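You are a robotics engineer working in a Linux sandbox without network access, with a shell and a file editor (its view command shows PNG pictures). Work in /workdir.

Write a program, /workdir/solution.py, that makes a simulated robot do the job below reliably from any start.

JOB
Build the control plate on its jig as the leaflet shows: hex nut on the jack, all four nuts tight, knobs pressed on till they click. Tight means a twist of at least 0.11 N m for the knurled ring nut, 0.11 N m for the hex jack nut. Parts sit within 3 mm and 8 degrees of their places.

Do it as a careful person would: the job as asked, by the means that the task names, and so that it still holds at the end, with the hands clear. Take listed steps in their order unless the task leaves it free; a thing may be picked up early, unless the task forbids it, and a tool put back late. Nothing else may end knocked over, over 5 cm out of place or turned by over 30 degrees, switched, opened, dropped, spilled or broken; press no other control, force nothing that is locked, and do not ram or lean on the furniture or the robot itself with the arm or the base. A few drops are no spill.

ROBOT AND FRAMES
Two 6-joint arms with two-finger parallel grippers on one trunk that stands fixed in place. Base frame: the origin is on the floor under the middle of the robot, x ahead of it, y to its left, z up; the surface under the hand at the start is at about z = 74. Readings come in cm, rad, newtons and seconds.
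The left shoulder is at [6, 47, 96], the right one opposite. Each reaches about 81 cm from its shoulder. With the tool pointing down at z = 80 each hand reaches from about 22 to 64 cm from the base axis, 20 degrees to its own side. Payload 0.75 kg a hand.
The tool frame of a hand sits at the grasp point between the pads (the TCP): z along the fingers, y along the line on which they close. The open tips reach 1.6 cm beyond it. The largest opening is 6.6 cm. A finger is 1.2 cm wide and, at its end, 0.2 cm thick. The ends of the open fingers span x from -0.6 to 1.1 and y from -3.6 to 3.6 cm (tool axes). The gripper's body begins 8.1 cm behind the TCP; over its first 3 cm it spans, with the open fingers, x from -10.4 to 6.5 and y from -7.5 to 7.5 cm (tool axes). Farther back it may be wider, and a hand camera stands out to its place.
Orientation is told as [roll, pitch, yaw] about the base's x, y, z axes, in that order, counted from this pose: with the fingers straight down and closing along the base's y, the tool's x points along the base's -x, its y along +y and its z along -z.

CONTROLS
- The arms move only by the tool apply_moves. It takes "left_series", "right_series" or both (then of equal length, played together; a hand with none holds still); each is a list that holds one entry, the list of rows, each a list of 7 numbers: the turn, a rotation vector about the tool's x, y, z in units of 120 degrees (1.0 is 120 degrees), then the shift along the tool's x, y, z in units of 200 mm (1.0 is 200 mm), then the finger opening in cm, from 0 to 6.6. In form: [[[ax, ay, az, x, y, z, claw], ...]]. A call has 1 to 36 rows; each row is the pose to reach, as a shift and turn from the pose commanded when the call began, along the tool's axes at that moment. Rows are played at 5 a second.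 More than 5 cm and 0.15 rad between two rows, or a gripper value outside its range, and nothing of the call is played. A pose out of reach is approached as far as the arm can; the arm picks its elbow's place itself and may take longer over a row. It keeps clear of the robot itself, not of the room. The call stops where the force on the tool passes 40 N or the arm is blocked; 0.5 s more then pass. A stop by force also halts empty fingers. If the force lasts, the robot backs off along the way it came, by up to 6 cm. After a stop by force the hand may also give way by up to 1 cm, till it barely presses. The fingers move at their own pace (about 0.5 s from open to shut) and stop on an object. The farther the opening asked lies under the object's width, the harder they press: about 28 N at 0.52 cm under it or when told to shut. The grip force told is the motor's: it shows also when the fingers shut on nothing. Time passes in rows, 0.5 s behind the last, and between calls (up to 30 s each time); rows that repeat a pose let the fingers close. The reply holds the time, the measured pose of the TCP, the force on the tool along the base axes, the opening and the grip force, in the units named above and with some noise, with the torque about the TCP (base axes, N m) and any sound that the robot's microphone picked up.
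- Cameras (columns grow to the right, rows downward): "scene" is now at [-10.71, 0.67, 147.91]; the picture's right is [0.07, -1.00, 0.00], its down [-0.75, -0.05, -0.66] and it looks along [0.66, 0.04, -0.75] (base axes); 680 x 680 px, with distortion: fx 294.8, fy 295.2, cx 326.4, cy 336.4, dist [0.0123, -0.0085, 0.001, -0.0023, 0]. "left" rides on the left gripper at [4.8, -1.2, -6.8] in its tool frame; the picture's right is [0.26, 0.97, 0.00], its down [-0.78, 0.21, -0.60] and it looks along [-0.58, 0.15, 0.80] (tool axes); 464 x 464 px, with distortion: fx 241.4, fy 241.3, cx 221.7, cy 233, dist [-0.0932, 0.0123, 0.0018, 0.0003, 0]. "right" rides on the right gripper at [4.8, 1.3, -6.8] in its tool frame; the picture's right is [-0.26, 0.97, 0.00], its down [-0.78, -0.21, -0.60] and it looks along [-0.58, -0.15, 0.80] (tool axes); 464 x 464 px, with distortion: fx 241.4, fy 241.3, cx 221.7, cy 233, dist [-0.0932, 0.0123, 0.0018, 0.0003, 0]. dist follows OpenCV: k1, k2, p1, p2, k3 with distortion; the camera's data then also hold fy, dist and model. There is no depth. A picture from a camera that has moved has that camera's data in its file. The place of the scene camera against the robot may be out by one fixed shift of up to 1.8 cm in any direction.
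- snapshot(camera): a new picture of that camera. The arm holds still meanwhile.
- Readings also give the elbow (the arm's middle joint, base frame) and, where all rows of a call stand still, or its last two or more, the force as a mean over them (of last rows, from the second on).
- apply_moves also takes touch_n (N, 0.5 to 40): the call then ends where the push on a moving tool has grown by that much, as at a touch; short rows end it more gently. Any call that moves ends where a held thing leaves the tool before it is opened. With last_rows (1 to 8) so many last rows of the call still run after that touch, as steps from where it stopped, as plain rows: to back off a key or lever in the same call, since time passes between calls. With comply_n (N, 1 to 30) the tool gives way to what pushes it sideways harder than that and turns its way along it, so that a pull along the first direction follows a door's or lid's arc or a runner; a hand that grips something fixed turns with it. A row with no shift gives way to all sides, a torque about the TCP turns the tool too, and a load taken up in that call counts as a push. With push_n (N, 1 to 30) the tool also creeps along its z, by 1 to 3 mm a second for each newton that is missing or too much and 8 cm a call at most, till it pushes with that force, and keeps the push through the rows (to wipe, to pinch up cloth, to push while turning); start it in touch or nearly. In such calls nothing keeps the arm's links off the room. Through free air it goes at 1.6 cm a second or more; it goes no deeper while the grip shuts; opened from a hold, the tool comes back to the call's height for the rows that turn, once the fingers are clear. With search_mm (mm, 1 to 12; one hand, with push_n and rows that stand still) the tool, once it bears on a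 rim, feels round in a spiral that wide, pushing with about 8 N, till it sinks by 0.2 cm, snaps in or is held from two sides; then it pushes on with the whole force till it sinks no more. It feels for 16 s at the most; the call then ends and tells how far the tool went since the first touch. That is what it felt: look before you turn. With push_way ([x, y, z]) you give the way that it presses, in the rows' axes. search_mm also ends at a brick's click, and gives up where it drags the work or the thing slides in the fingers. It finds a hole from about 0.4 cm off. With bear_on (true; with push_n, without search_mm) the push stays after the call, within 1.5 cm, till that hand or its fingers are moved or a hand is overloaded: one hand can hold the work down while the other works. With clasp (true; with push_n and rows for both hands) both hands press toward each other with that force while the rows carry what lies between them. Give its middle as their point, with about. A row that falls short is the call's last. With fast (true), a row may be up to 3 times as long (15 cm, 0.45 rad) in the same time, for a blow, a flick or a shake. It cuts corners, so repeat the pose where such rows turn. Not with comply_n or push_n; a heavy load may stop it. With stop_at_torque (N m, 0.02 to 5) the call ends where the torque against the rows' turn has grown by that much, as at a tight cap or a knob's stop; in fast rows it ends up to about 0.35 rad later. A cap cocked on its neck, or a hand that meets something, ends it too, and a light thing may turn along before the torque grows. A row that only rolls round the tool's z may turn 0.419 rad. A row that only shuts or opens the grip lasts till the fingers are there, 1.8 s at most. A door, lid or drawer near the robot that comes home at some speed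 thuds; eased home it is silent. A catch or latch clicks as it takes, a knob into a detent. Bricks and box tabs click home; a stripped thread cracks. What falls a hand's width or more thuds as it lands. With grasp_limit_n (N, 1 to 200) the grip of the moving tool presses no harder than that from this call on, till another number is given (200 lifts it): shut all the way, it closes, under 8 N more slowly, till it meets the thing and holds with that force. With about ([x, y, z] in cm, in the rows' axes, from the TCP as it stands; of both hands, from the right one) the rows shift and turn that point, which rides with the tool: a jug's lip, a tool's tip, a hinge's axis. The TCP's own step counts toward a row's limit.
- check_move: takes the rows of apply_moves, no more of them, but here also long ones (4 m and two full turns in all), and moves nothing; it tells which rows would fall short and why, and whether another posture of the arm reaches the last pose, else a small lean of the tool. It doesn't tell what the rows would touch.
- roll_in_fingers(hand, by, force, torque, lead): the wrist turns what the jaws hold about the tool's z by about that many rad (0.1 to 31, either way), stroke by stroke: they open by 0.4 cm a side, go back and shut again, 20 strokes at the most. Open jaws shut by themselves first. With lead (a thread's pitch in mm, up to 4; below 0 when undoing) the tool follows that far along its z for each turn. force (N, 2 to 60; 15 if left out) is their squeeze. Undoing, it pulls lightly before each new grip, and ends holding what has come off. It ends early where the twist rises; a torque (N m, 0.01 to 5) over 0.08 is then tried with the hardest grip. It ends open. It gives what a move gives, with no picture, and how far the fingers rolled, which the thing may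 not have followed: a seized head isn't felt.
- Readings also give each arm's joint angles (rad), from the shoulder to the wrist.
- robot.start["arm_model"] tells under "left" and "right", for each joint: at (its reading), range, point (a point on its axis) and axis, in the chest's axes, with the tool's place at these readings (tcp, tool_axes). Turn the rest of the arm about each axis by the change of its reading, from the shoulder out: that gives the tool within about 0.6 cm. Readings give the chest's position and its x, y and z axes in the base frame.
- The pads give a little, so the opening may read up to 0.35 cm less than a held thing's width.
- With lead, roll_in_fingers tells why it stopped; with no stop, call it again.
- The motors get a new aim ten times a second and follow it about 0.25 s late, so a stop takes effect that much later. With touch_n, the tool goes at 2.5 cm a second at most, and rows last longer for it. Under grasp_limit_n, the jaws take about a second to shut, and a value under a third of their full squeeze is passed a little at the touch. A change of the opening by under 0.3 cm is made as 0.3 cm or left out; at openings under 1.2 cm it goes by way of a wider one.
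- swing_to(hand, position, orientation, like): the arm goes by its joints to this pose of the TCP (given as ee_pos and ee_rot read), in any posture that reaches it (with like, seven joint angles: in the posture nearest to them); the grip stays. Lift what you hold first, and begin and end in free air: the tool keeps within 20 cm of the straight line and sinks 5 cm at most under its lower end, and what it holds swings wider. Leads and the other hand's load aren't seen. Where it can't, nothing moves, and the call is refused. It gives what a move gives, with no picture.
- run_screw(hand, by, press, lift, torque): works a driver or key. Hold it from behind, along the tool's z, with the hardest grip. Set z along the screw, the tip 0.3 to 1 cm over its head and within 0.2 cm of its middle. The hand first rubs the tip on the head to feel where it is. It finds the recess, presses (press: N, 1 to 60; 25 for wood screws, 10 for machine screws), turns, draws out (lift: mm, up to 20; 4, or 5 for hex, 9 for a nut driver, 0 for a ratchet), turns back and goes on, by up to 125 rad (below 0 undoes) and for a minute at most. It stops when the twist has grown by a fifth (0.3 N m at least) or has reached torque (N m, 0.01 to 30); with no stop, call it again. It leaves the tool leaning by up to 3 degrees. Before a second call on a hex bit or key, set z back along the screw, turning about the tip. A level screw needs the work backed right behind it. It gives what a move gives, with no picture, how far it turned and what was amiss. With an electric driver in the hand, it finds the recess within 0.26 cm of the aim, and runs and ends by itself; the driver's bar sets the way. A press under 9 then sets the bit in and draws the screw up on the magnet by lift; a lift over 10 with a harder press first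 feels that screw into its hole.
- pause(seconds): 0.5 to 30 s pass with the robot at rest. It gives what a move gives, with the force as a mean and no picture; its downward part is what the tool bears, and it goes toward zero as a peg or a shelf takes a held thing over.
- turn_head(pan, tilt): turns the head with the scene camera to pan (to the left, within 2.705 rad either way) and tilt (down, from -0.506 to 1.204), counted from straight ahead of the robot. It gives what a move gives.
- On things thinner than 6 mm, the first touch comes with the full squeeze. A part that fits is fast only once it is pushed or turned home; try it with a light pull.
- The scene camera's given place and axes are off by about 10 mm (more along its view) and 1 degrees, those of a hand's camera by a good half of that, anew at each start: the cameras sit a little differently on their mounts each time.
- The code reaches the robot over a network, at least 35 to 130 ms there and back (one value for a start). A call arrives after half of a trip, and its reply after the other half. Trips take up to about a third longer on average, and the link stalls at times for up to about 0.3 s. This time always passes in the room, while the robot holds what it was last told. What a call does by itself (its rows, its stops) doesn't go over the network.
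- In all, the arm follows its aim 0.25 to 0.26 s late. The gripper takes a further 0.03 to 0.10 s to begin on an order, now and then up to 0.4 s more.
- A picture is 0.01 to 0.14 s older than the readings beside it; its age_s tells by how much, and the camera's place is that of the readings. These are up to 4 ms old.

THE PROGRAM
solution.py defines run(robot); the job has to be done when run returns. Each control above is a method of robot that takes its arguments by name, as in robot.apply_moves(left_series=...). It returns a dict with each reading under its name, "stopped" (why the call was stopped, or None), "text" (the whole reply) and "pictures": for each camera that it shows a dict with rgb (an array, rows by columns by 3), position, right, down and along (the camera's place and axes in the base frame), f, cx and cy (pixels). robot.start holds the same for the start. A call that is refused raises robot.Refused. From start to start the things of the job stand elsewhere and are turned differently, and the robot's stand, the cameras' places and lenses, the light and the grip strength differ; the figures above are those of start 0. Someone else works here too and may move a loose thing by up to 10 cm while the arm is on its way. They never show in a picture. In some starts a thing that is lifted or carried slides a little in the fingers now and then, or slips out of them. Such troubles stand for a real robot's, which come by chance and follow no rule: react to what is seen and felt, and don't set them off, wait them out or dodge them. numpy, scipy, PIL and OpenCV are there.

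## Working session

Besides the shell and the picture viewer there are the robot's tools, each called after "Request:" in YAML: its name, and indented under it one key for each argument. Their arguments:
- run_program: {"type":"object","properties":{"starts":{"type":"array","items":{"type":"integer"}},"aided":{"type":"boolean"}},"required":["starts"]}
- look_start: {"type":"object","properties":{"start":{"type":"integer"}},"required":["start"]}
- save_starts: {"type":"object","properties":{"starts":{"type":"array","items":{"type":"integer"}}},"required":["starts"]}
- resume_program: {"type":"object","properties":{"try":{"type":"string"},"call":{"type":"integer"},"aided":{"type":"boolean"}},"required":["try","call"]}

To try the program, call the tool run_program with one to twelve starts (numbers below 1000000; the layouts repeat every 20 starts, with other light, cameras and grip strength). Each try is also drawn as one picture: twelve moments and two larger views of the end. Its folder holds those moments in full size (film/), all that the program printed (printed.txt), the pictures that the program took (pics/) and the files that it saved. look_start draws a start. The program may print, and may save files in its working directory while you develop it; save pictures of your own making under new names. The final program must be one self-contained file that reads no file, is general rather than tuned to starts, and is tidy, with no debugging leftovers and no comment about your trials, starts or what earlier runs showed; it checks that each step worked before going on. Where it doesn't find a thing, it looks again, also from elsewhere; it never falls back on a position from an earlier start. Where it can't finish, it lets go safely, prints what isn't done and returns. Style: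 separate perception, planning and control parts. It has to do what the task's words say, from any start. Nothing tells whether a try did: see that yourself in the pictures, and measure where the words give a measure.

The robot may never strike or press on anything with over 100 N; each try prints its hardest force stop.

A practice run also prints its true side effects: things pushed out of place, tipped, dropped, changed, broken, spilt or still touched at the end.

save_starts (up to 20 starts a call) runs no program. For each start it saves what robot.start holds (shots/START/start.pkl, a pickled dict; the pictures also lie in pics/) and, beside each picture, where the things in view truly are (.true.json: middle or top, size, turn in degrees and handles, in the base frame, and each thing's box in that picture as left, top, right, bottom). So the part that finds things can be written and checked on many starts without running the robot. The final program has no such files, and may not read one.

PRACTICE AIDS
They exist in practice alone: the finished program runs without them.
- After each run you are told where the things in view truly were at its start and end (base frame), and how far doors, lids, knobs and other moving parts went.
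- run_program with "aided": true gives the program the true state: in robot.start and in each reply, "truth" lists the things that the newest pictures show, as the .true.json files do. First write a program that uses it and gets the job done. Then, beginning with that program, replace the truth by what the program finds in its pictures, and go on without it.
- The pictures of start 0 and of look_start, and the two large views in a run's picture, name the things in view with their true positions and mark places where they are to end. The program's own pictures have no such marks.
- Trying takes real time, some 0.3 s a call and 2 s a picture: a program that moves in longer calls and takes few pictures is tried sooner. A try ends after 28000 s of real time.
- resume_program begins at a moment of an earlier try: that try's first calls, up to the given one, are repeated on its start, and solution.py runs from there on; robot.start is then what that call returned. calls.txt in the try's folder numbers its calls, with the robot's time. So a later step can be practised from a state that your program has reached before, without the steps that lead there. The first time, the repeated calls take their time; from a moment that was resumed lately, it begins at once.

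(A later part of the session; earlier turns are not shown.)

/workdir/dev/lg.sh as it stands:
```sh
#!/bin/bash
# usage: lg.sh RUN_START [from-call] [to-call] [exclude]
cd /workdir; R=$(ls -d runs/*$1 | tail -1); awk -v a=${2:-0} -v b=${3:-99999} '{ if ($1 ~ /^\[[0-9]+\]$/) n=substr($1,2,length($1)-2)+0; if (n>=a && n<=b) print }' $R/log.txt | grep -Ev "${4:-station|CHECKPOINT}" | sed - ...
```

```bash
cd /workdir && cat src/7_plan.py
```

```text
# ============================================================ planning

LEANS = deg([0] + [way * lean for lean in (3, 6, 9, 12, 16, 20, 25, 30, 35, 40, 45) for way in (-1, 1)])
RELAY_COST = 1.5
SPREAD_TO_TAKE = 1.6                        # how much wider than a part the fingers come down
SPREAD_TO_TURN = 0.95                       # and how much wider than a nut they turn back
PAD_TILT = deg(3.5)                         # how far the fingers may be off level on a nut
SWAY = 2.2                                  # how far the wrist may sway to keep them so
UNSEEN_HEIGHT = 3.3                         # no loose thing is taller


def hold(height, yaw, lean, tilt=0.0, width=0.0, offset=0.0):
    """The tool's pose in the frame of a part that it holds, the low corner of the higher tip at a height."""
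    frame = turn(UP * yaw) @ turn(X_AXIS * tilt)
    R = frame @ turn(Y_AXIS * lean) @ FINGERS_DOWN
    inset = min(0.22, 1.5 * abs(lean))
    rise = (TIP_X1 - TIP[0] - inset) * abs(np.sin(lean)) - width / 2 * abs(np.tan(tilt))
    return pose(UP * height + frame @ (offset, 0, rise) - R @ (TIP - X_AXIS * np.sign(lean) * inset), R)


def grasp_yaws(kind):
    return deg([90, 270] if kind is PLATE else np.arange(0, 360, 60 if kind is HEX_NUT else 10))


@functools.cache
def grasps(kind):
    """Ways to hold a kind of part, by turn about its axis and by variant, and what speaks against each."""
    variants = [(lean, 0, 0) for lean in LEANS]
    if kind is PLATE:
        variants = list(itertools.product(LEANS, deg([0, -4, 4, -8, 8, -12, 12]), np.arange(-6, 7) * 1.05))
    table = np.array([[hold(kind.grip_height, yaw, lean, tilt, kind.grip_width, offset)
                       for lean, tilt, offset in variants] for yaw in grasp_yaws(kind)])
    drawback = np.array([(offset / 5) ** 2 / 2 for _, _, offset in variants])
    if kind is POT:     # the camera should see its tab
        drawback = drawback + 0.7 * np.clip(table[..., 0, 0], 0, 1)
    return table, drawback


@functools.cache
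def side_grasps(kind):
    """Ways to hold a small part from any side that keep clear of its own body, and what speaks against each."""
    waist = UP * (kind.height / 2 if kind in RINGS else kind.grip_height + 0.33)
    points = hand_points(kind.grip_width + 0.2, kind.grip_width + SPREAD_TO_TAKE)
    table, drawback = [], []
    for yaw, lean, offset in itertools.product(grasp_yaws(kind), deg(np.arange(-130, 131, 10)), (-0.3, 0, 0.3)):
        R = turn(UP * yaw) @ turn(Y_AXIS * lean) @ FINGERS_DOWN
        T = pose(waist - R @ (TIP + (offset, 0, -0.2 - kind.leeway)), R)
        if kind.shape.distance(carry(T, points)).min() > 0:
            table.append(T)
            drawback.append((lean / kind.easy_lean) ** 2 / 5 + abs(offset))
    return np.array(table), np.array(drawback)


def hand_points(*openings):
    """Points on the outside of the hand, in its tool frame."""
    tip, root = FINGER_END[:4], FINGER_END[4:]
    rings = [tip + (root - tip) * share for share in (0, 0.12, 0.26, 0.42, 0.6, 0.8, 1)]
    finger = np.vstack([np.vstack([ring[:2], np.linspace(ring[2], ring[3], 4)]) for ring in rings] + [FINGER_ROOT[4:8]])
    fingers = [(finger + Y_AXIS * opening / 2) * [1, side, 1] for opening in openings for side in (1, -1)]
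    return np.vstack(fingers + [HAND_BODY.corners])


class Obstacles:
    """What the hand has to keep clear of."""

    def __init__(self, bodies):
        self.relief = Relief(bodies)
        self.near, self.wide = (cv2.dilate(self.relief.grid, cv2.getStructuringElement(cv2.MORPH_ELLIPSE, (size, size)))
                                for size in (3, 11))

    @staticmethod
    def heights(points, grid):
        """How high points lie over a relief and over the leaflets."""
        return points[..., 2] - np.maximum(grid[Relief.cells(points)], (points[..., 0] - LEAFLET_FOOT) / LEAFLET_SLANT)

    def clearance(self, points):
        """How far points lie over all that is known and over any loose thing that is not."""
        return min(self.heights(points, self.wide).min(), points[..., 2].min() - UNSEEN_HEIGHT)

    def free(self, point, radius):
        disc = np.vstack([level(circle(r, sides=16), 0) for r in np.arange(0.3, radius, 0.6)])
        return not self.wide[Relief.cells(point + disc)].any()


def spread_over(tools, points):
    return points @ tools[..., :3, :3].swapaxes(-1, -2) + tools[..., None, :3, 3]


def rate_poses(arm, obstacles, kind, tools, extra=0.0, openings=None):
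    """For tool poses that take or leave a part: what speaks against each, and how far it has to be raised.

    With extra leeway for raising, the arm's limits are also taken less strictly."""
    cost, lift = np.full(tools.shape[:-2], np.inf), np.zeros(tools.shape[:-2])
    joints = arm.cal.joints(tools)
    slack = np.minimum(arm.linkage.slack(joints), arm.slack(shifted(tools, UP * 2.5)))
    lean, tilt = np.arccos(np.clip(-tools[..., 2, 2], -1, 1)), abs(tools[..., 2, 1])
    good = (slack > (-0.03 if extra else 0.005)) & (lean < deg(58 if extra else 52)) & (tilt < (0.32 if extra else 0.24))
    if good.any():
        openings = openings or (kind.grip_width + 0.6 * (kind is not PLATE), kind.grip_width + SPREAD_TO_TAKE)
        points = spread_over(tools[good], hand_points(*openings))
        lift[good] = np.maximum(-obstacles.heights(points, obstacles.near).min(-1), 0)
        crowding = np.clip(-obstacles.heights(points, obstacles.wide) - lift[good, None], 0, 0.5).mean(-1)
        cost[good] = 12 * crowding
    cost += ((lean / kind.easy_lean) ** 2 + (tilt / 0.16) ** 2 + (lift / kind.leeway) ** 2) / 2
    cost += 0.3 * np.clip(1 - slack / 0.04, 0, 2) + 0.5 * np.clip(2 - joints[..., 2] / 0.35, 0, 1) ** 2
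    cost += 0.06 * (joints[..., 5] / 2) ** 4
    return np.where(lift > kind.leeway + extra, np.inf, cost), lift


def pairings(first, second):
    """For each turn of a part between two places: the least cost of a grasp that suits both, and its index."""
    total = np.array([first + np.roll(second, -steps, 0) for steps in range(len(first))]).reshape(len(first), -1)
    return total.min(1), total.argmin(1)


def same_looks(kind, count):
    """The steps out of count to a full turn after which a kind of part looks the same."""
    return range(0, count, 1 if kind.period is None else max(1, round(kind.period * count / (2 * np.pi))))


def waysides(arms, obstacles, kind):
    """Free places where a part can be set down, those best reached by both arms first."""
    def remoteness(point):
        return max(norm((point - arm.shoulder)[:2]) for arm in arms)

    if kind is PLATE:
        return [pose(PLATE_STAND)]
    places = []
    grid = [np.array([x, y, 0.0]) for x in np.arange(BENCH[0] + 5, -5, 2.5) for y in np.arange(-12, 21, 2.5)]
    for point in sorted(grid, key=remoteness):
        if len(places) < 3 and all(norm(point - p) > 4 for p in places) and obstacles.free(point, 3.5):
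            places.append(point)
    if kind in RINGS:
        around = level(circle(0.78, sides=8), 0)
        pegs = [peg for peg in PEGS if obstacles.relief.at(peg + around).max() < PEG_TOP - 0.3]
        places += sorted(pegs, key=remoteness)[:2]
    return [pose(point) for point in places]


Carry = collections.namedtuple("Carry", "cost arm part grasp touch target direct")


def plan_carry(arms, obstacles, part, goal):
    """The best way to take a part to its goal, or else to a wayside from which it can be taken there."""
    kind = part.kind
    table, drawback = grasps(kind)
    count, plans = len(table), []

    def rate(arm, T):
        return rate_poses(arm, obstacles, kind, T @ table)

    def add(cost, arm, index, target, direct):
        lift = takes[arm][1].flat[index]
        grasp = inverse(part.T) @ shifted(part.T @ table.reshape(-1, 4, 4)[index], UP * lift)
        touch = lift > 0 and (kind in RINGS or kind is PLATE and part.T[2, 3] < 1)
        plans.append(Carry(cost, arm, part, grasp, bool(touch), target, direct))

    takes = {arm: rate(arm, part.T) for arm in arms}
    leaves = {}
    for arm in arms:
        cost = rate(arm, goal)[0]
        leaves[arm] = np.min([np.roll(cost, -steps, 0) for steps in same_looks(kind, count)], axis=0)
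        total = takes[arm][0] + leaves[arm] + drawback
        add(total.min(), arm, total.argmin(), goal, True)
    if kind is not PLATE and min(plan.cost for plan in plans) > RELAY_COST:
        for place in waysides(arms, obstacles, kind):
            there = {arm: rate(arm, place)[0] for arm in arms}
            onward = np.min([pairings(leaves[arm], there[arm])[0] for arm in arms], axis=0)
            for arm in arms:
                cost, index = pairings(takes[arm][0], there[arm])
                steps = (cost + onward).argmin()
                target = place @ upright((0, 0, 0), 2 * np.pi * steps / count)
                add(RELAY_COST + cost[steps] + onward[steps], arm, index[steps], target, False)
    return min(plans, key=lambda plan: plan.cost)


def plan_righting(arms, obstacles, part):
    """The best way to take a small part that has fallen over, so that it can be set aside more upright."""
    table, drawback = side_grasps(part.kind)
    plans = []
    for arm in arms:
        cost, lift = rate_poses(arm, obstacles, part.kind, part.T @ table)
        cost += drawback + RELAY_COST
        best = cost.argmin()
        grasp = inverse(part.T) @ shifted(part.T @ table[best], UP * lift[best])
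        plans.append(Carry(cost[best], arm, part, grasp, False, None, False))
    return min(plans, key=lambda plan: plan.cost)


def plan_drag(obstacles, part):
    """The level shift that takes a part to the most open and even ground near by."""
    points = carry(part.T, part.kind.shape.points[::2])
    around = (points[:, None] + level(circle(1.2, sides=6), 0)).reshape(-1, 3)

    def cost(shift):
        in_the_way = obstacles.relief.at(np.array([around + shift * share for share in (0.3, 0.6, 1)]))
        off_the_bench = 1 - on_bench(around + 2 * shift).mean()
        return np.maximum(in_the_way - points[:, 2].min(), 0).mean() + in_the_way[-1].std() + 9 * off_the_bench

    return min(level(circle(3.2), 0), key=cost)


def plan_touch(arm, obstacles, point, opening):
    """A tool pose with the finger tips on a point."""
    table = upright(point - UP * KNOB.grip_height) @ grasps(KNOB)[0].reshape(-1, 4, 4)
    cost, _ = rate_poses(arm, obstacles, KNOB, table, 0.1, (opening, opening + 0.6))
    if np.isinf(cost.min()):
        raise Trouble("there is no room for the fingers")
    return table[cost.argmin()]


def plan_setting(arm, obstacles, kind, grip, target, extra, any_turn=False):
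    """Turn a target so that a part with pose grip in the hand is best set down there: cost, pose, gap left."""
    period = deg(10) if any_turn or kind.period is None or kind is HEX_NUT else kind.period
    targets = np.array([upright(target[:3, 3], yaw) @ pose(R=target[:3, :3])
                        for yaw in np.arange(0, 2 * np.pi - 1e-6, period)])
    tools = targets @ inverse(grip)
    cost, lift = rate_poses(arm, obstacles, kind, tools, extra)
    cost += 0.08 * norm(tools[:, :3, 1] - arm.tool[:3, 1], axis=1)
    return cost.min(), targets[cost.argmin()], lift[cost.argmin()]


def plan_aside(arm, obstacles, kind, grip, places):
    """The pose at one of some places in which a held part is best let go: upright, or else as nearly so as can be."""
    turns, settings = [turn(Y_AXIS * lean) @ FINGERS_DOWN @ grip[:3, :3] for lean in LEANS], []
    for place, R in itertools.product(places, [np.eye(3)] + [turn(-UP * yaw_of(R)) @ R for R in turns]):
        target = place @ pose(-UP * (kind.shape.corners @ R[2]).min(), R)
        cost, target, _ = plan_setting(arm, obstacles, kind, grip, target, 1.5, kind is not PLATE)
        settings.append((cost + 4 * (tilt_of(R) / kind.easy_lean) ** 2, target))
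    cost, target = min(settings, key=lambda setting: setting[0])
    if np.isinf(cost):
        raise Trouble(f"the {kind.name} cannot be set down as it is held")
    return target


def plan_look(arm, obstacles, target, distance, roll=0.0, lean=0.0, tilt=0.0):
    """A tool pose that points at a place from a distance, leaning no more than it has to."""
    out = np.asarray(target) - arm.shoulder
    heading = turn(UP * np.arctan2(out[1], out[0])) @ turn(X_AXIS * tilt)
    for back in (0, 3, 6, 10, 15):
        for lean in np.arange(lean, deg(50), deg(3)):
            R = heading @ turn(-Y_AXIS * lean) @ turn(UP * roll) @ FINGERS_DOWN
            T = pose(target - R @ (TIP + UP * (distance + back)), R)
            if arm.slack(T) > 0.03 and obstacles.clearance(carry(T, hand_points(FULL_OPEN))) > 1:
                return T
        lean = 0.0
    raise Trouble("no place to look from")


def plan_way(arm, obstacles, goal, points):
    """Tool poses that lead up, across and down to a goal with the given points of the tool frame clear."""
    def aloft(T, z):
        T = shifted(T, UP * max(0, z - carry(T, TIP)[2]))
        return shifted(T, -arm.beyond_reach(T))

    z = min(arm.tip[2], carry(goal, TIP)[2])
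    for _ in range(8):
        way = [aloft(arm.tool, z), aloft(goal, z)]
        across = arm.path(way[1:], 1.0, True, arm.cal.joints(way[0]))
        tools = np.array([arm.cal.tool(q) for q in across[::2]] + way)
        short = 1.0 - obstacles.clearance(spread_over(tools, points))
        if short < 0:
            break
        z += short + 0.2
    return [way[0], way[0], way[1], way[1], goal]


Stroke = collections.namedtuple("Stroke", "start arc sway afresh")


def plan_stroke(arm, nut, height, brief):
    """The grip from which a nut is turned furthest clockwise, by how much, and how far the wrist sways.

    For a brief stroke the wrist does not sway."""
    out = nut.middle - arm.shoulder
    heading, length = np.arctan2(out[1], out[0]), arm.linkage.hand + TIP_Z
    place = upright(nut.middle * [1, 1, 0], heading)
    for short in np.arange(0, 9, 0.1):      # how far the wrist stays short of the nut
        leaning = short > length * PAD_TILT
        sway = SWAY * (leaning and not brief)
        half = np.arctan2(sway, short) + np.arcsin(length * PAD_TILT / np.hypot(sway, short)) if leaning else 2.6
        yaw = half
        if nut.kind is HEX_NUT:
            ahead = 0.5 if leaning and brief else 0.1
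            yaw -= (heading + half - yaw_of(nut.T) + ahead) % HEX_NUT.period - ahead
        if leaning:
            wrist = turn(-UP * yaw) @ [-short, -np.clip(short * np.tan(min(yaw, 1.5)), -sway, sway), 0] / length
            start = place @ hold(height, yaw, np.arcsin(wrist[0]), -np.arcsin(wrist[1]), nut.kind.grip_width)
        else:
            start = place @ pose(UP * height, turn(-Y_AXIS * short / length)) @ hold(0, yaw, 0) @ pose(X_AXIS * 0.15)
        if not arm.beyond_reach(shifted(start, UP * 0.5)).any():
            return Stroke(start, yaw + half, sway, leaning and brief)
    raise Trouble(f"the {nut.kind.name} is out of reach")


def plan_order(arms):
    """All steps in the leaflet's order; nuts within easy reach come first, as they steady the work for the rest."""
    def stretch(step):
        tool = step.pose(step.rest) @ hold(0, 0, 0)
        return min(norm(arm.beyond_reach(tool)) for arm in arms) * (step.kind in NUTS)

    return [step for stage in STAGES for step in sorted(stage, key=stretch)]
```

```bash
cd /workdir && W=200 bash dev/lg.sh 041_start166 60 420 "station|glide|sink|CHECKPOINT|fingers|grip|held" | head -120
```

```text
[61] found [8. -18. 0.] [('washer', [10.6, -17.0, 1.1], -95, 41, 0.68), ('washer', [6.2, -15.9, 1.6], 0, 0, 0.79), ('hex nut', [10.6, -21.5, 1.6], 2, 0, 0.76), ('ring nut', [6.2, -21.5, 1.6], -1, 0, 0
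[61] TASK fetch pot 6.300 t 100.600 cpu 23 real 143
[61] plan pot 0.000 left [-10.608 23.596 0. ] 0.012 False True [0. 6.3 1.8]
[65] found [-10.608 23.596 0. ] [('pot', [-10.7, 23.6, -0.0], 8, 0, 0.75)]
[65] plan pot 0.000 left [-10.666 23.569 -0.002] 0.006 False True [0. 6.3 1.8]
[67] seen pot 0.725 [0.017 0.012 -0.001 -0. -0. 0.006]
[88] sight pot 6.300 seated 0.984 6.047 0.762 [0.046 6.291 1.792] 0.639 0.133
[88] TASK fetch pot 2.100 t 135.900 cpu 25 real 182
[88] plan pot 0.002 left [-13.24 13.724 -0. ] 0.024 False True [0. 2.1 1.8]
[90] found [-13.24 13.725 0. ] [('knob', [-8.2, 7.6, -0.0], -3, 0, 0.7), ('pot', [-13.2, 13.7, -0.0], -80, 0, 0.72)]
[90] plan pot 0.002 left [-13.207 13.722 -0.002] 0.006 False True [0. 2.1 1.8]
[92] seen pot 0.729 [0.027 0.019 -0.003 -0. -0. 0.002]
[109] wiggled [-0.066 0.029 -0.048]
[113] sight pot 2.100 seated 0.987 6.031 0.736 [0.048 2.106 1.765] 0.567 1.385
[113] sight pot 6.300 seated 0.982 6.485 0.739 [0.034 6.298 1.751] 0.443 -0.022
[113] TASK fetch pot -2.100 t 173.800 cpu 28 real 223
[113] plan pot 0.002 left [-11.339 0.672 -0. ] 0.009 False True [0. -2.1 1.8]
[115] found [-11.339 0.672 0. ] [('jack', [-16.1, 2.9, 0.0], 78, 0, 0.82), ('knob', [-8.2, 7.6, -0.0], -1, 0, 0.75), ('pot', [-11.3, 0.7, -0.0], 75, 0, 0.69)]
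[115] plan pot 0.002 left [-11.316 0.703 -0. ] 0.012 False True [0. -2.1 1.8]
[117] seen pot 0.637 [-0.03 -0.01 -0.001 -0. -0. 0.008]
[138] sight pot -2.100 seated 0.943 5.548 0.765 [-0.028 -2.094 1.798] 0.397 -0.143
[138] sight pot 6.300 askew 1.000 0.846 0.000 [0. 6.3 1.8] 0.000 0.000
[138] sight pot 2.100 seated 0.980 8.340 0.735 [0.1 2.103 1.818] 2.762 1.559
[138] DOUBT pot 6.300
[140] sight pot 6.300 seated 0.947 6.480 0.736 [-0.006 6.307 1.824] 0.501 -0.091
[140] INSPECTED pot 6.300 seated
[140] TASK fetch jack -6.300 t 210.200 cpu 31 real 262
[140] plan jack 0.109 left [-16.082 2.927 0.006] 3.008 False True [0. -6.3 0.78]
[142] found [-16.083 2.927 0. ] [('jack', [-16.1, 2.9, 0.0], 77, 0, 0.75)]
[142] plan jack 0.108 left [-16.11 2.935 0. ] 3.022 False True [0. -6.3 0.78]
[144] seen jack 0.720 [-0.009 -0.056 -0.001 0. -0. 0.031]
[162] sight jack -6.300 seated 0.993 3.826 0.733 [0.026 -6.334 0.74 ] 1.380 0.482
[162] sight pot 2.100 seated 0.993 5.860 0.680 [0.045 2.129 1.824] 0.822 0.347
[162] sight pot -2.100 seated 0.982 8.339 0.781 [-0.034 -2.083 1.797] 0.677 -0.343
[162] TASK fetch plate 0 t 240.000 cpu 33 real 294
[164] sight pot 6.300 seated 0.956 12.235 0.712 [0.018 6.329 1.791] 0.986 -0.295
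[164] sight pot 2.100 seated 0.982 9.870 0.776 [0.014 2.127 1.795] 0.362 1.383
[164] sight pot -2.100 seated 0.967 7.125 0.751 [-0.045 -2.098 1.751] 0.449 -0.245
[166] sight pot 6.300 seated 0.962 7.325 0.762 [0.048 6.288 1.788] 0.985 0.066
[166] sight pot 2.100 seated 0.956 6.595 0.749 [0.02 2.125 1.8 ] 0.169 1.582
[166] plan plate 0.736 left [11.986 -0.015 1.719] 20.098 False True [0. 0. 3.4]
[168] plate 0.400 0.918 0.814 [12.014 -0.022 1.718] [-0.13 -0.04 0.02] 1.700
[168] plate 1.900 0.851 0.814 [12.014 -0.022 1.719] [-0.13 -0.034 0.02 ] 1.700
[168] plate 4 0.733 0.813 [12.014 -0.021 1.718] [-0.157 -0.064 0.011] 1.700
[168] found [11.986 -0.015 0. ] [('plate', [12.0, -0.0, 1.7], 0, 0, 0.81)]
[168] plan plate 0.736 left [12.014 -0.022 1.718] 20.130 False True [0. 0. 3.4]
[170] seen plate 0.823 [0.015 0.029 -0.008 0.002 -0. -0.003]
[194] sight plate 0 seated 1.000 43.406 0.907 [-0.035 0.066 3.049] 0.721 -0.131
[194] sight pot 6.300 seated 0.855 1.941 0.703 [-0.023 6.275 1.814] 1.038 -0.692
[194] sight pot 2.100 seated 0.834 1.431 0.746 [-0.031 2.111 1.809] 0.180 1.235
[194] sight pot -2.100 seated 0.846 1.138 0.785 [-0.059 -2.079 1.814] 0.875 -0.954
[194] TASK fetch washer 6.300 t 281.700 cpu 38 real 347
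[194] plan washer 1.826 left [-2.764 -17.809 0.481] 19.999 True True [0. 6.3 3.65]
[196] found [-2.764 -17.809 0. ] [('ring nut', [-2.6, -21.6, 1.6], 0, 0, 0.79), ('ring nut', [1.8, -21.5, 1.6], 0, 0, 0.68), ('washer', [2.7, -17.5, 0.5], 0, 0, 0.76), ('washer', [-2.8, -17.8, 0.5], 0
[196] plan washer 1.839 left [-2.763 -17.84 0.481] 20.006 True True [0. 6.3 3.65]
[199] seen washer 0.844 [-0.004 0.006 0.004 0. 0. -0.001]
[224] sight washer 6.300 seated 0.998 1.724 0.870 [0.083 6.321 3.335] 0.555 -0.022
[224] sight pot 6.300 seated 0.822 0.695 0.786 [0.057 6.322 1.816] 1.453 -0.494
[224] TASK fetch washer 2.100 t 320.900 cpu 42 real 396
[224] plan washer 2.001 right [2.671 -17.518 0.481] 0.005 True False [-10. -9.5 0. ]
[228] found [2.671 -17.518 0. ] [('washer', [10.6, -17.1, 1.1], -92, 42, 0.68), ('washer', [6.2, -15.9, 1.6], 0, 0, 0.7), ('ring nut', [6.2, -21.5, 1.6], 0, 0, 0.66), ('ring nut', [-2.6, -21.5, 1.6], 
[228] plan washer 1.988 right [2.653 -17.47 0.48 ] 0.001 True False [-10. -9.5 0. ]
[230] seen washer 0.840 [0.004 0.005 0.002 0. 0. -0.004]
[251] put washer 0.882 [-9.953 -9.46 0. ]
[251] TASK fetch washer 2.100 t 358.100 cpu 45 real 439
[251] plan washer 0.149 left [-9.953 -9.46 0. ] 0.002 True True [0. 2.1 3.65]
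[255] found [-9.953 -9.46 0. ] []
[255] plan washer 0.149 left [-9.953 -9.46 0. ] 0.002 True True [0. 2.1 3.65]
[257] seen washer 0.822 [0.038 -0.025 0. -0. -0. 0.001]
[287] sight washer 2.100 seated 0.949 1.611 0.872 [-0.071 2.194 3.289] 1.635 -0.010
[287] sight pot 2.100 seated 0.812 1.175 0.785 [-0.014 2.108 1.824] 0.530 1.105
[287] TASK fetch washer -2.100 t 403.900 cpu 48 real 501
[287] plan washer 1.871 right [6.224 -15.904 1.601] 25.005 False True [0. -2.1 3.65]
[291] found [6.224 -15.904 0. ] [('washer', [10.6, -17.1, 1.1], -92, 42, 0.67), ('washer', [6.2, -15.9, 1.6], 0, 0, 0.68), ('ring nut', [6.2, -21.5, 1.6], 0, 0, 0.67), ('ring nut', [1.8, -21.5, 1.6], 
[291] plan washer 1.869 right [6.196 -15.904 1.6 ] 25.004 False True [0. -2.1 3.65]
[293] seen washer 0.695 [0.02 0.012 0.003 0. -0. 0.001]
[311] sight washer -2.100 seated 0.951 1.380 0.835 [-0.028 -2.166 3.202] 1.192 9.941
[311] sight pot -2.100 seated 0.898 2.218 0.685 [-0.038 -2.173 1.814] 0.305 -1.039
[311] TASK fetch washer -6.300 t 438.700 cpu 51 real 548
[311] plan washer 1.338 right [10.571 -17.051 1.074] 22.252 False True [0. -6.3 3.55]
[313] found [10.568 -17.101 0. ] [('washer', [10.6, -17.0, 1.1], -93, 41, 0.69), ('ring nut', [6.2, -21.5, 1.6], 0, 0, 0.7), ('hex nut', [10.6, -21.5, 1.6], 0, 0, 0.76)]
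[313] plan washer 1.297 right [10.596 -17.018 1.075] 20.723 False True [0. -6.3 3.55]
[315] seen washer 0.631 [-0.04 -0.02 0.009 0.021 0.003 0.019]
[339] wiggled [-0.023 -0.039 -0.18 ]
[343] sight washer -6.300 seated 0.939 1.616 0.818 [-0.065 -6.334 3.251] 0.794 0.050
[343] TASK fetch ring nut 2.100 t 489.600 cpu 53 real 682
[343] plan ring nut 1.566 right [-2.614 -21.514 1.601] 0.007 False False [-10. -9.5 0. ]
[345] found [-2.614 -21.514 0. ] [('ring nut', [1.8, -21.5, 1.6], 0, 0, 0.68), ('ring nut', [-2.6, -21.5, 1.6], 0, 0, 0.66)]
[345] plan ring nut 1.567 right [-2.58 -21.506 1.6 ] 0.005 False False [-10. -9.5 0. ]
[347] seen ring nut 0.687 [0.006 0.016 0.001 0. 0. -0.001]
[366] put ring nut 0.757 [-10. -9.499 -0. ]
[366] TASK fetch ring nut 2.100 t 518.300 cpu 55 real 713
[366] plan ring nut 0.032 left [-10. -9.499 -0. ] 0.006 True True [0. 2.1 3.95]
[370] found [-10. -9.499 0. ] []
[370] plan ring nut 0.032 left [-10. -9.499 -0. ] 0.006 True True [0. 2.1 3.95]
[372] seen ring nut 0.797 [0.039 -0.024 0.002 -0. -0. 0.011]
[397] sight ring nut 2.100 seated 0.909 1.717 0.749 [0.014 2.084 3.838] 4.082 -0.015
[397] TASK fasten ring nut 2.100 t 557.000 cpu 57 real 764
[408] stroke [True, 0.07] 0.000 5.200 5.205 False [-0.18 -0.17 0.03] [0.076 2.031 3.639] [-4.3 4.4 3.3] 1.580 -0.005
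[416] stroke [True, 0.07] 0.000 5.200 5.207 False [-0.24 -0.28 0.06] [0.126 2.059 3.767] [-3.7 2.1 2. ] 1.580 -0.003
[418] nut 10.412 0.677 [0.007 2.088 3.769] 0.764 0.002
```

```bash
cd /workdir && cat src/6_see.py
```

```text
# ============================================================ perception: the arms' true places, and what lies where

def sight_fingers(arm, view):
    """Refine the camera's mount from the outline of the fingers."""
    cal = arm.cal
    ends = Shape([Solid(carry(T, shape.solids[0].corners), step=0.12)
                  for shape, T in fingers_at(np.eye(4), view.opening)])
    view.T, view.screens = cal.mount.copy(), []
    front = np.vstack([np.einsum("nkj,nj->nk", s.normals, view.eye - s.points) > 0 for s in ends.solids])
    keep = (front[:, 0] != front[:, 1]) & (ends.points[:, 2] > -1.8)
    spread = cal.spread[12:, 12:] + cal.SIGHTING
    starts = [np.eye(4)]
    if spread[:3, :3].trace() > 0.2 ** 2:
        sight, index = unit(TIP - view.eye), np.flatnonzero(keep)
        starts = []
        for depth in (-0.9, -0.45, 0, 0.45, 0.9):
            T = pose(sight * depth)
            shift, _ = best_shift(view, *view.trace(ends, T, index)[1:], 40)
            tip = carry(T, TIP)
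            starts.append(shifted(T, view.eye + view.rays(view.pixels(tip) + shift)[0] * norm(tip - view.eye) - tip))
    fit = max((fit_shape([view], ends, np.eye(4), spread, view.eye, reaches=WIDE, start=T, keep=keep) for T in starts),
              key=lambda f: f.score)
    if fit.score > 0.6:
        cal.learn_mount(inverse(fit.T) @ view.T, fit.information / 4)
    arm.locate(view)


def sight_station(arm, view, others=()):
    """Refine the calibration from the jig and the peg board, if the view shows them."""
    cal = arm.cal
    index = view.visible(STATION, np.eye(4), others)
    if len(index) < 60:
        return
    pivot = STATION.points[index].mean(0)
    doubt = cal.doubt(view.q, pivot)
    points, _, normals, _ = view.trace(STATION, np.eye(4), index)
    J = view.leverage(points, normals, pivot)
    blur = np.sqrt(np.percentile(((J @ doubt) * J).sum(1), 80))
    start = None
    if blur > 1.5:
        sight = unit(pivot - view.eye)
        roll = 2.5 * np.sqrt(sight @ doubt[3:, 3:] @ sight)
        rolls = np.linspace(-roll, roll, 2 * int(roll / 0.03) + 1) if roll > 0.03 else (0,)
        start = swing_onto(view, STATION, np.eye(4), min(3 * blur, 50), rolls, others)
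    reaches = (6, 5, 4) + WIDE if blur > 3 else WIDE if blur > 0.7 else FINE
    fit = fit_shape([view], STATION, np.eye(4), doubt * 2, pivot, others, reaches, start)
    if fit.score > 0.55 and fit.amount > 40:
        # Undo the pull of the prior, so that the filter does not count it twice.
        step = untwist(fit.T, pivot)
        information = fit.information / 4
        step += np.linalg.solve(fit.information + 1e-3 * np.eye(6), np.linalg.solve(doubt * 2, step))
        cal.learn_camera(view.q, inverse(twist(step, pivot)) @ view.T, information, pivot)
        arm.locate(view)
        view.placed = True
    note('station', arm.side, blur, fit.score, fit.amount, untwist(fit.T, pivot))


def sight_held(view, kind, grip, others):
    """The pose in the tool frame of a part that is held, where it was or where it has slid to, and its score."""
    frame, down = np.kron(np.eye(2), view.tool[:3, :3]), -view.tool[2, :3]

    def fit(handicap, spread, drop=0.0, x=0.0, pitch=0.0):
        part = Part(kind, view.tool @ twist(np.r_[down * drop + X_AXIS * x, 0, pitch, 0], TIP) @ grip)
        part = refit(view, part, frame @ np.diag(np.square(spread)) @ frame.T, others)
        return part.score - handicap, part

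    slid, swung = (0.08, 0.05, 0.2, 0.02, 0.03, 0.08), (0.3, 0.05, 0.2, 0.03, 0.15, 0.08)
    drops, doubt = np.arange(0, kind.slide, 0.35), 0.09 if kind in TALL_PARTS else 0.04
    fits = [fit(0, (0.06, 0.04, 0.03, 0.015, 0.02, 0.03))]
    fits += [fit(handicap, spread, drop) for handicap, spread in ((0.03, slid), (doubt, swung)) for drop in drops]
    if max(part.score for _, part in fits) < 0.55:
        fits += [fit(doubt, swung, *guess)
                 for guess in itertools.product(drops[::2], (-0.6, -0.3, 0, 0.3, 0.6), (-0.4, 0, 0.4))]
    _, best = max(fits, key=lambda fit: fit[0])
    note('held', kind.name, fits[0][1].score, best.score, untwist(inverse(grip) @ inverse(view.tool) @ best.T, np.zeros(3)))
    SHOW(view, [best], 'held')
    return inverse(view.tool) @ best.T, best.score


SEATED, ASKEW, MISSING, HIDDEN = "seated", "askew", "missing", "hidden"
MOST_YAW = deg(6.5)


def sits_nearly(step, part):
    return norm(part.T[:2, 3] - (0, step.y)) < 0.5 and tilt_of(part.T) < deg(20)


def sits_right(step, part):
    x, y, z = part.T[:3, 3] - step.pose(step.rest)[:3, 3]
    yaw = abs(wrap(yaw_of(part.T), 2 * np.pi if part.kind is POT else np.pi)) * (part.kind in (POT, JACK, PLATE))
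    return np.hypot(x, y) < 0.25 and z < step.slack and tilt_of(part.T) < step.tilt and yaw < MOST_YAW


def sight_step(colours, step, expected, others, closely):
    """What a view tells of a step's part on the jig, and the part as it is seen."""
    view, kind = colours.view, step.kind
    share, area = colours.vouch(expected, others)
    if area < 0.3:
        return HIDDEN, expected
    if not closely:
        return SEATED if share > 0.35 else MISSING, expected
    lifts = (0, step.release + 0.15 - step.rest) if kind in (PLATE, WASHER) else (0,)
    starts = [step.pose(step.rest + lift, yaw_of(expected.T) * (kind is HEX_NUT)) for lift in lifts]
    starts += [expected.T] * (not np.allclose(expected.T, starts[0]))
    spread = loose(0.06, 0.08, 0.03, 0.12) if kind in (POT, JACK) else loose(0.08, 0.15, 0.05, 0.08)
    swing = {POT: 0.3, JACK: 0.15, HEX_NUT: 0.54}.get(kind, 0)
    part = max((refit(view, Part(kind, T), spread, others, swing=swing) for T in starts), key=lambda part: part.score)
    share = max(share, colours.vouch(part, others)[0])
    verdict = MISSING if share < 0.45 else SEATED if sits_right(step, part) and part.score > kind.outline else ASKEW
    note('sight', kind.name, step.y, verdict, share, area, part.score, part.T[:3, 3], np.degrees(tilt_of(part.T)), np.degrees(yaw_of(part.T)))
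    SHOW(view, [part], 'sight')
    return verdict, part


class Bench:
    """What is known to lie where."""

    def __init__(self):
        self.loose, self.built = [], {}     # parts on the bench; parts on the jig by their steps

    def all(self, kind):
        return [part for part in self.loose if part.kind is kind]

    def near(self, kind, point):
        return [part for part in self.all(kind) if norm(part.middle - point) < 2]

    def bodies(self, *without):
        return [part.body for part in [*self.built.values(), *self.loose] if part not in without]

    def take_in(self, view, kinds, centre, reach):
        """Bring the loose parts of some kinds up to date from a view round a place."""
        sought = [part for part in self.loose if part.kind in kinds and not part.fallen]
        known = FIXTURES + self.bodies(*sought)
        found = find_plate(view, centre, reach, known) if PLATE in kinds else find_parts(view, kinds, centre, reach, known)
        for old in sought:
            distance = norm(old.middle - view.eye)
            rivals = [new for new in found if norm(new.middle - old.middle) < 1.4 or new.kind is PLATE]
            if rivals and old.distance and distance > 1.4 * old.distance:
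                found = [new for new in found if new not in rivals]
            elif rivals or distance < 24 and norm((old.middle - centre)[:2]) < reach / 2:
                self.loose.remove(old)
        self.loose += found
        note('found', centre, [(p.kind.name, p.T[:3, 3].round(1).tolist(), round(np.degrees(yaw_of(p.T))), round(np.degrees(tilt_of(p.T))), round(float(p.score), 2)) for p in found])
        SHOW(view, found, 'found', False)

    def take_in_fallen(self, views, kind, point):
        """Bring the loose part at a point up to date from several views; gives it, if it is there."""
        sought = self.near(kind, point)
        known = FIXTURES + self.bodies(*sought)
        found = find_fallen(views, kind, point, known)
        self.loose = [part for part in self.loose if part not in sought or not (found or part.fallen)]
        self.loose += [found] if found else []
        return found
```

```bash
cd /workdir && W=200 bash dev/lg.sh 041_start166 419 1110 "station|glide|sink|CHECKPOINT|fingers|held|found|plan|seen|press|regrip" | sed -e 's/stopped in row.*//' | head -120
```

```text
[426] stroke [True, 0.07] 0.000 5.200 5.203 False [-0.19 -0.16 0.03] [0.202 2.014 3.758] [-1.7 1.5 4. ] 1.560 -0.005
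[437] stroke [True, 0.07] 0.000 5.200 5.204 False [-0.16 -0.08 0.06] [0.239 2.008 3.685] [-1. -0.2 7.2] 1.580 -0.003
[439] nut 20.818 0.574 [0.022 2.07 3.621] 0.288 -0.001
[449] stroke [True, 0.07] 0.000 5.200 5.204 False [-0.13 0. 0.05] [0.16 2.067 3.576] [0.2 0.2 5.1] 1.580 -0.005
[459] stroke [True, 0.07] 0.000 5.200 5.205 False [0.05 0.08 0.04] [0.315 2.048 3.599] [3.8 -4.1 5.2] 1.580 -0.001
[461] nut 31.227 0.566 [0.025 2.072 3.468] 0.183 0.003
[468] stroke [True, 0.07] 0.000 5.200 5.201 False [-0.24 -0.17 0.06] [0.298 2.021 3.591] [-3.9 3.1 2.9] 1.580 -0.006
[476] TEXT left 
[476] stroke [True, 0.07] 0.000 5.200 1.513 True [-0.23 -0.1 -0.1 ] [-0.077 2.073 3.666] [-0.3 0.4 -1. ] 1.560 0.000
[478] nut 37.940 0.694 [-0.043 2.09 3.384] 0.227 -0.002
[481] TEXT left 
[481] stroke [0.13] 0 0.700 0.249 True [-0.12 -0.04 -0.06] [-0.014 2.059 3.62 ] [-0.1 1.2 0.7] 1.560 0.000
[482] stroke [] 0 0.250 0.233 False [0.19 0.19 0.17] [-0.01 2.054 3.602] [2.9 -2.6 2.9] 1.580 -0.019
[484] nut 38.422 0.760 [-0.035 2.067 3.36 ] 0.252 -0.002
[487] TEXT left 
[487] stroke [0.13] 0 0.700 0.365 True [-0.18 -0.17 -0.08] [-0.014 2.018 3.573] [-1.1 1.6 1. ] 1.580 0.000
[488] stroke [] 0 0.250 0.231 False [-0.06 -0.03 0.15] [-0.017 2.032 3.576] [-2.6 0.9 0. ] 1.580 -0.022
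[491] TASK fetch ring nut -2.100 t 684.400 cpu 59 real 1046
[504] grip [-0.007 0.073 -0.056] 1.560 27.200 [2.089 -21.375 1.845]
[526] sight ring nut -2.100 seated 0.997 1.625 0.756 [-0.005 -2.117 3.895] 0.380 10.229
[526] TASK fasten ring nut -2.100 t 729.600 cpu 62 real 1107
[538] stroke [True, 0.07] 0.000 5.200 5.202 False [-0.25 -0.12 0.05] [0.129 -2.155 3.855] [-4.3 5.3 3.1] 1.580 -0.005
[546] stroke [True, 0.07] 0.000 5.200 5.203 False [-0.05 0.07 0.06] [0.138 -2.151 3.763] [4.1 -3.8 6.9] 1.600 -0.006
[548] nut 10.405 0.709 [0.028 -2.116 3.744] 0.541 -0.001
[556] stroke [True, 0.07] 0.000 5.200 5.200 False [-0.22 -0.15 0.06] [0.221 -2.186 3.652] [-6.9 5.7 3.4] 1.600 -0.006
[564] stroke [True, 0.07] 0.000 5.200 5.199 False [0.12 0.23 0.05] [0.303 -2.183 3.692] [5.8 -6. 8.4] 1.580 -0.006
[566] nut 20.804 0.596 [0.02 -2.12 3.629] 0.433 -0.001
[579] stroke [True, 0.07] 0.000 5.200 5.197 False [0. 0.17 0.04] [0.317 -2.131 3.664] [10.2 -8.9 5.1] 1.580 -0.009
[586] TEXT left 
[586] stroke [True, 0.07] 0.000 5.200 0.847 True [-0.19 -0.07 -0.01] [-0.004 -2.296 3.565] [0.3 -0.2 0.6] 1.580 0.000
[588] nut 26.848 0.599 [0.125 -2.132 3.643] 0.290 -0.003
[591] stroke [0.13] 0 0.700 0.681 False [0.13 0.36 0.09] [0.053 -2.31 3.551] [2.2 -1.8 10. ] 1.600 -0.020
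[593] nut 27.529 0.576 [0.131 -2.161 3.597] 0.385 -0.001
[598] stroke [0.13] 0 0.700 0.688 False [0.03 0.15 0.01] [0.034 -2.43 3.686] [-9.2 8.8 3.7] 1.600 -0.014
[600] nut 28.218 0.625 [0.117 -2.165 3.62 ] 0.519 -0.000
[605] stroke [True, 0.07] 0.000 5.200 5.189 False [-0.28 -0.12 0.08] [0.236 -2.224 3.563] [-4. 4.5 5.1] 1.580 -0.018
[614] stroke [True, 0.07] 0.000 5.200 5.181 False [-0.02 0.05 0.16] [0.38 -2.204 3.558] [6.3 -6.8 7.8] 1.600 -0.023
[616] nut 38.587 0.624 [0.166 -2.143 3.468] 0.783 -0.004
[621] TEXT left 
[621] stroke [True, 0.07] 0.000 5.200 0.134 True [-0.17 -0.11 -0.05] [0.119 -2.324 3.534] [-4. 3. 0.] 1.610 0.000
[623] nut 38.721 0.588 [0.141 -2.191 3.572] 0.307 -0.002
[626] TEXT left 
[626] stroke [0.13] 0 0.700 0.219 True [0.19 0.33 -0.08] [0.139 -2.371 3.461] [10. -8.9 4.2] 1.610 0.000
[627] stroke [] 0 0.250 0.231 False [-0.21 -0.04 0.15] [0.031 -2.467 3.511] [-7.2 5.8 0.3] 1.630 -0.022
[629] nut 39.171 0.625 [0.14 -2.223 3.581] 0.496 0.001
[632] TEXT left 
[632] stroke [0.13] 0 0.700 0.215 True [-0.18 -0.01 -0.07] [0.117 -2.275 3.519] [-0.9 1.5 0.5] 1.610 0.000
[633] stroke [] 0 0.250 0.232 False [-0.21 -0.02 0.18] [0.042 -2.467 3.533] [-6. 4.2 2. ] 1.630 -0.020
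[636] DOUBT washer -6.300
[640] sight washer -6.300 missing 0.000 1.580 0.169 [0.114 -6.26 3.854] 0.629 -0.004
[642] sight washer -6.300 missing 0.000 1.570 0.219 [0.073 -6.253 3.938] 1.581 -0.002
[642] INSPECTED washer -6.300 missing
[649] odd washer [2.6 -5.8 1.32] 0.506
[649] odd washer [11. 2.9 1.1] 0.430
[649] odd washer [11. 5. 1.1] 0.421
[656] fallen washer 0.955 0.746 [2.699 -5.821 1.671] 90.091
[656] TASK fetch washer -6.300 t 912.800 cpu 70 real 1518
[663] fallen washer 0.955 0.708 [2.687 -5.835 1.614] 89.324
[670] dragged [3.218 0. 0. ] [6.423 -6.347 0.287] [-5.9 5.3 7. ]
[675] TASK fetch washer -6.300 t 949.200 cpu 73 real 1550
[686] grip [-0.012 -0.113 0.081] 1.630 27.300 [6.318 -5.82 0.19 ]
[704] sight washer -6.300 seated 0.929 1.811 0.744 [0.029 -6.284 3.35 ] 0.919 -0.021
[704] TASK fetch ring nut 6.300 t 980.400 cpu 75 real 1583
[716] grip [0.074 0.122 0.092] 1.600 27.000 [6.242 -21.555 1.485]
[728] put ring nut 0.787 [-10.116 -9.62 -0. ]
[728] TASK fetch ring nut 6.300 t 1011.900 cpu 76 real 1602
[740] grip [0.053 -0.073 0.029] 1.600 27.100 [-10.299 -10.081 0.035]
[761] sight ring nut 6.300 seated 0.919 1.729 0.716 [0.142 6.296 3.917] 2.860 0.204
[761] TASK fasten ring nut 6.300 t 1053.300 cpu 77 real 1639
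[773] stroke [True, 0.07] 0.000 5.200 5.200 False [-0.19 -0.16 0.03] [0.205 6.247 3.762] [-5.7 4.5 2.6] 1.580 -0.008
[783] stroke [True, 0.07] 0.000 5.200 5.207 False [-0.15 -0.2 0. ] [0.239 6.202 3.643] [-7.3 3.4 3.7] 1.580 -0.001
[785] nut 10.407 0.655 [0.145 6.24 3.823] 0.316 0.001
[793] stroke [True, 0.07] 0.000 5.200 5.210 False [-0.08 -0.07 0.03] [0.184 6.204 3.59 ] [-0.6 0. 6.3] 1.580 -0.000
[801] stroke [True, 0.07] 0.000 5.200 5.204 False [-0.16 -0.11 0.06] [0.224 6.21 3.54 ] [-3.2 3.3 8.2] 1.580 -0.007
[803] nut 20.821 0.643 [0.111 6.283 3.675] 0.668 0.001
[810] stroke [True, 0.07] 0.000 5.200 5.202 False [-0.11 0.03 0.08] [0.281 6.256 3.551] [0.6 -1.7 7.8] 1.580 -0.006
[818] stroke [True, 0.07] 0.000 5.200 5.195 False [-0.12 -0.09 0.09] [0.27 6.196 3.5 ] [-3.1 3.1 7.8] 1.580 -0.013
[820] nut 31.218 0.564 [0.119 6.262 3.562] 0.294 0.004
[827] stroke [True, 0.07] 0.000 5.200 5.202 False [-0.33 -0.16 0.08] [0.25 6.255 3.523] [-0.6 0.9 7.9] 1.580 -0.008
[833] TEXT left 
[833] stroke [True, 0.07] 0.000 5.200 1.329 True [-0.16 -0.13 -0.08] [-0.026 6.168 3.559] [-2.8 3.7 0.7] 1.600 0.001
[835] nut 37.748 0.676 [0.128 6.266 3.5 ] 0.373 -0.005
[838] TEXT left 
[838] stroke [0.13] 0 0.700 0.138 True [-0.08 -0.01 -0.15] [0.139 6.086 3.577] [0.7 -0.7 1. ] 1.580 0.001
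[839] stroke [] 0 0.250 0.218 False [0.01 0.15 0.24] [0.118 6.158 3.576] [-0.3 0.7 0.8] 1.600 -0.033
[841] nut 38.104 0.632 [0.144 6.261 3.505] 0.585 0.001
[844] TEXT left 
[844] stroke [0.13] 0 0.700 0.229 True [-0.08 -0.02 -0.12] [0.113 6.229 3.572] [0.1 -0.8 2.4] 1.580 0.001
[845] stroke [] 0 0.250 0.226 False [-0.12 0.07 0.19] [0.1 6.31 3.562] [-0.9 1.4 0.5] 1.600 -0.024
[848] TASK fetch hex nut -6.300 t 1174.100 cpu 78 real 1906
[865] grip [0.016 0.058 -0.03 ] 1.430 27.100 [10.818 -21.306 1.7 ]
[878] sight hex nut -6.300 seated 1.000 0.630 0.652 [0.043 -6.313 3.898] 1.586 -0.828
[878] TASK fasten hex nut -6.300 t 1212.200 cpu 80 real 1956
[891] stroke [True, 0.07] 0.000 4.463 4.461 False [-0.22 -0.08 0.07] [0.179 -6.368 3.654] [-0.6 0.4 4.1] 1.430 -0.008
[901] stroke [True, 0.07] 0.000 5.242 5.245 False [-0.31 -0.21 0.02] [0.114 -6.291 3.654] [-7.2 7.2 0.8] 1.430 -0.003
[903] nut 9.706 0.840 [0.101 -6.299 3.791] 0.333 0.019
[910] stroke [True, 0.07] 0.000 5.253 5.253 False [0.08 0.25 0.05] [0.227 -6.31 3.702] [8.8 -11.4 5.5] 1.410 -0.004
[919] stroke [True, 0.07] 0.000 5.241 5.244 False [-0.1 -0.01 0.06] [0.233 -6.44 3.683] [-0.1 0.4 5.2] 1.430 -0.002
[921] nut 20.203 0.799 [0.108 -6.339 3.697] 0.465 0.001
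[929] stroke [True, 0.07] 0.000 5.240 5.240 False [-0.15 -0.05 0.01] [0.383 -6.475 3.578] [-1.2 -0.4 4.6] 1.410 -0.004
[938] stroke [True, 0.07] 0.000 5.237 5.240 False [0.08 0.23 0.02] [0.335 -6.419 3.51 ] [7.7 -9.5 4.6] 1.410 -0.002
[940] nut 30.683 0.751 [0.206 -6.335 3.521] 1.772 0.031
[955] TEXT left 
[955] stroke [True, 0.07] 0.000 5.263 3.024 True [0.18 0.24 -0.21] [0.037 -6.267 3.553] [9.1 -8. 3.5] 1.430 -0.001
[957] nut 33.707 0.705 [0.123 -6.368 3.478] 0.592 0.006
[962] TEXT left 
[962] stroke [0.13] 0 0.700 0.102 True [-0.1 -0.01 -0.23] [0.039 -6.458 3.513] [2.9 -2.2 4.2] 1.430 -0.001
[963] stroke [] 0 0.120 0.082 False [0.22 0.19 0.26] [-0.015 -6.459 3.514] [7.3 -8.6 2.8] 1.430 -0.042
[965] nut 33.891 0.650 [0.064 -6.369 3.481] 1.105 0.020
[971] TEXT left 
[971] stroke [0.13] 0 0.700 0.065 True [0.11 0.12 -0.23] [0.08 -6.496 3.522] [4.5 -3.8 2.2] 1.430 -0.001
[972] stroke [] 0 0.120 0.082 False [0.07 0.13 0.26] [0.059 -6.522 3.533] [-0.7 -1.2 1. ] 1.430 -0.042
[975] TASK fetch knob 6.300 t 1348.800 cpu 81 real 2306
[985] grip [0.006 -0.028 0.04 ] 1.900 26.800 [10.387 31.368 0.3 ]
[997] wiggled [-0.011 0.065 0.047]
[1001] sight knob 6.300 seated 0.935 4.061 0.702 [0.086 6.317 4.198] 1.343 0.203
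[1001] TASK fasten knob 6.300 t 1387.800 cpu 84 real 2382
[1015] TEXT left None ["left joints allow a turn about the tool's z of: [2.967, -2.967]", 'heard: snap']
[1019] TASK fetch knob 2.100 t 1405.800 cpu 85 real 2415
[1027] grip [0.095 -0.015 -0.009] 1.920 26.700 [6.415 19.228 0.346]
```

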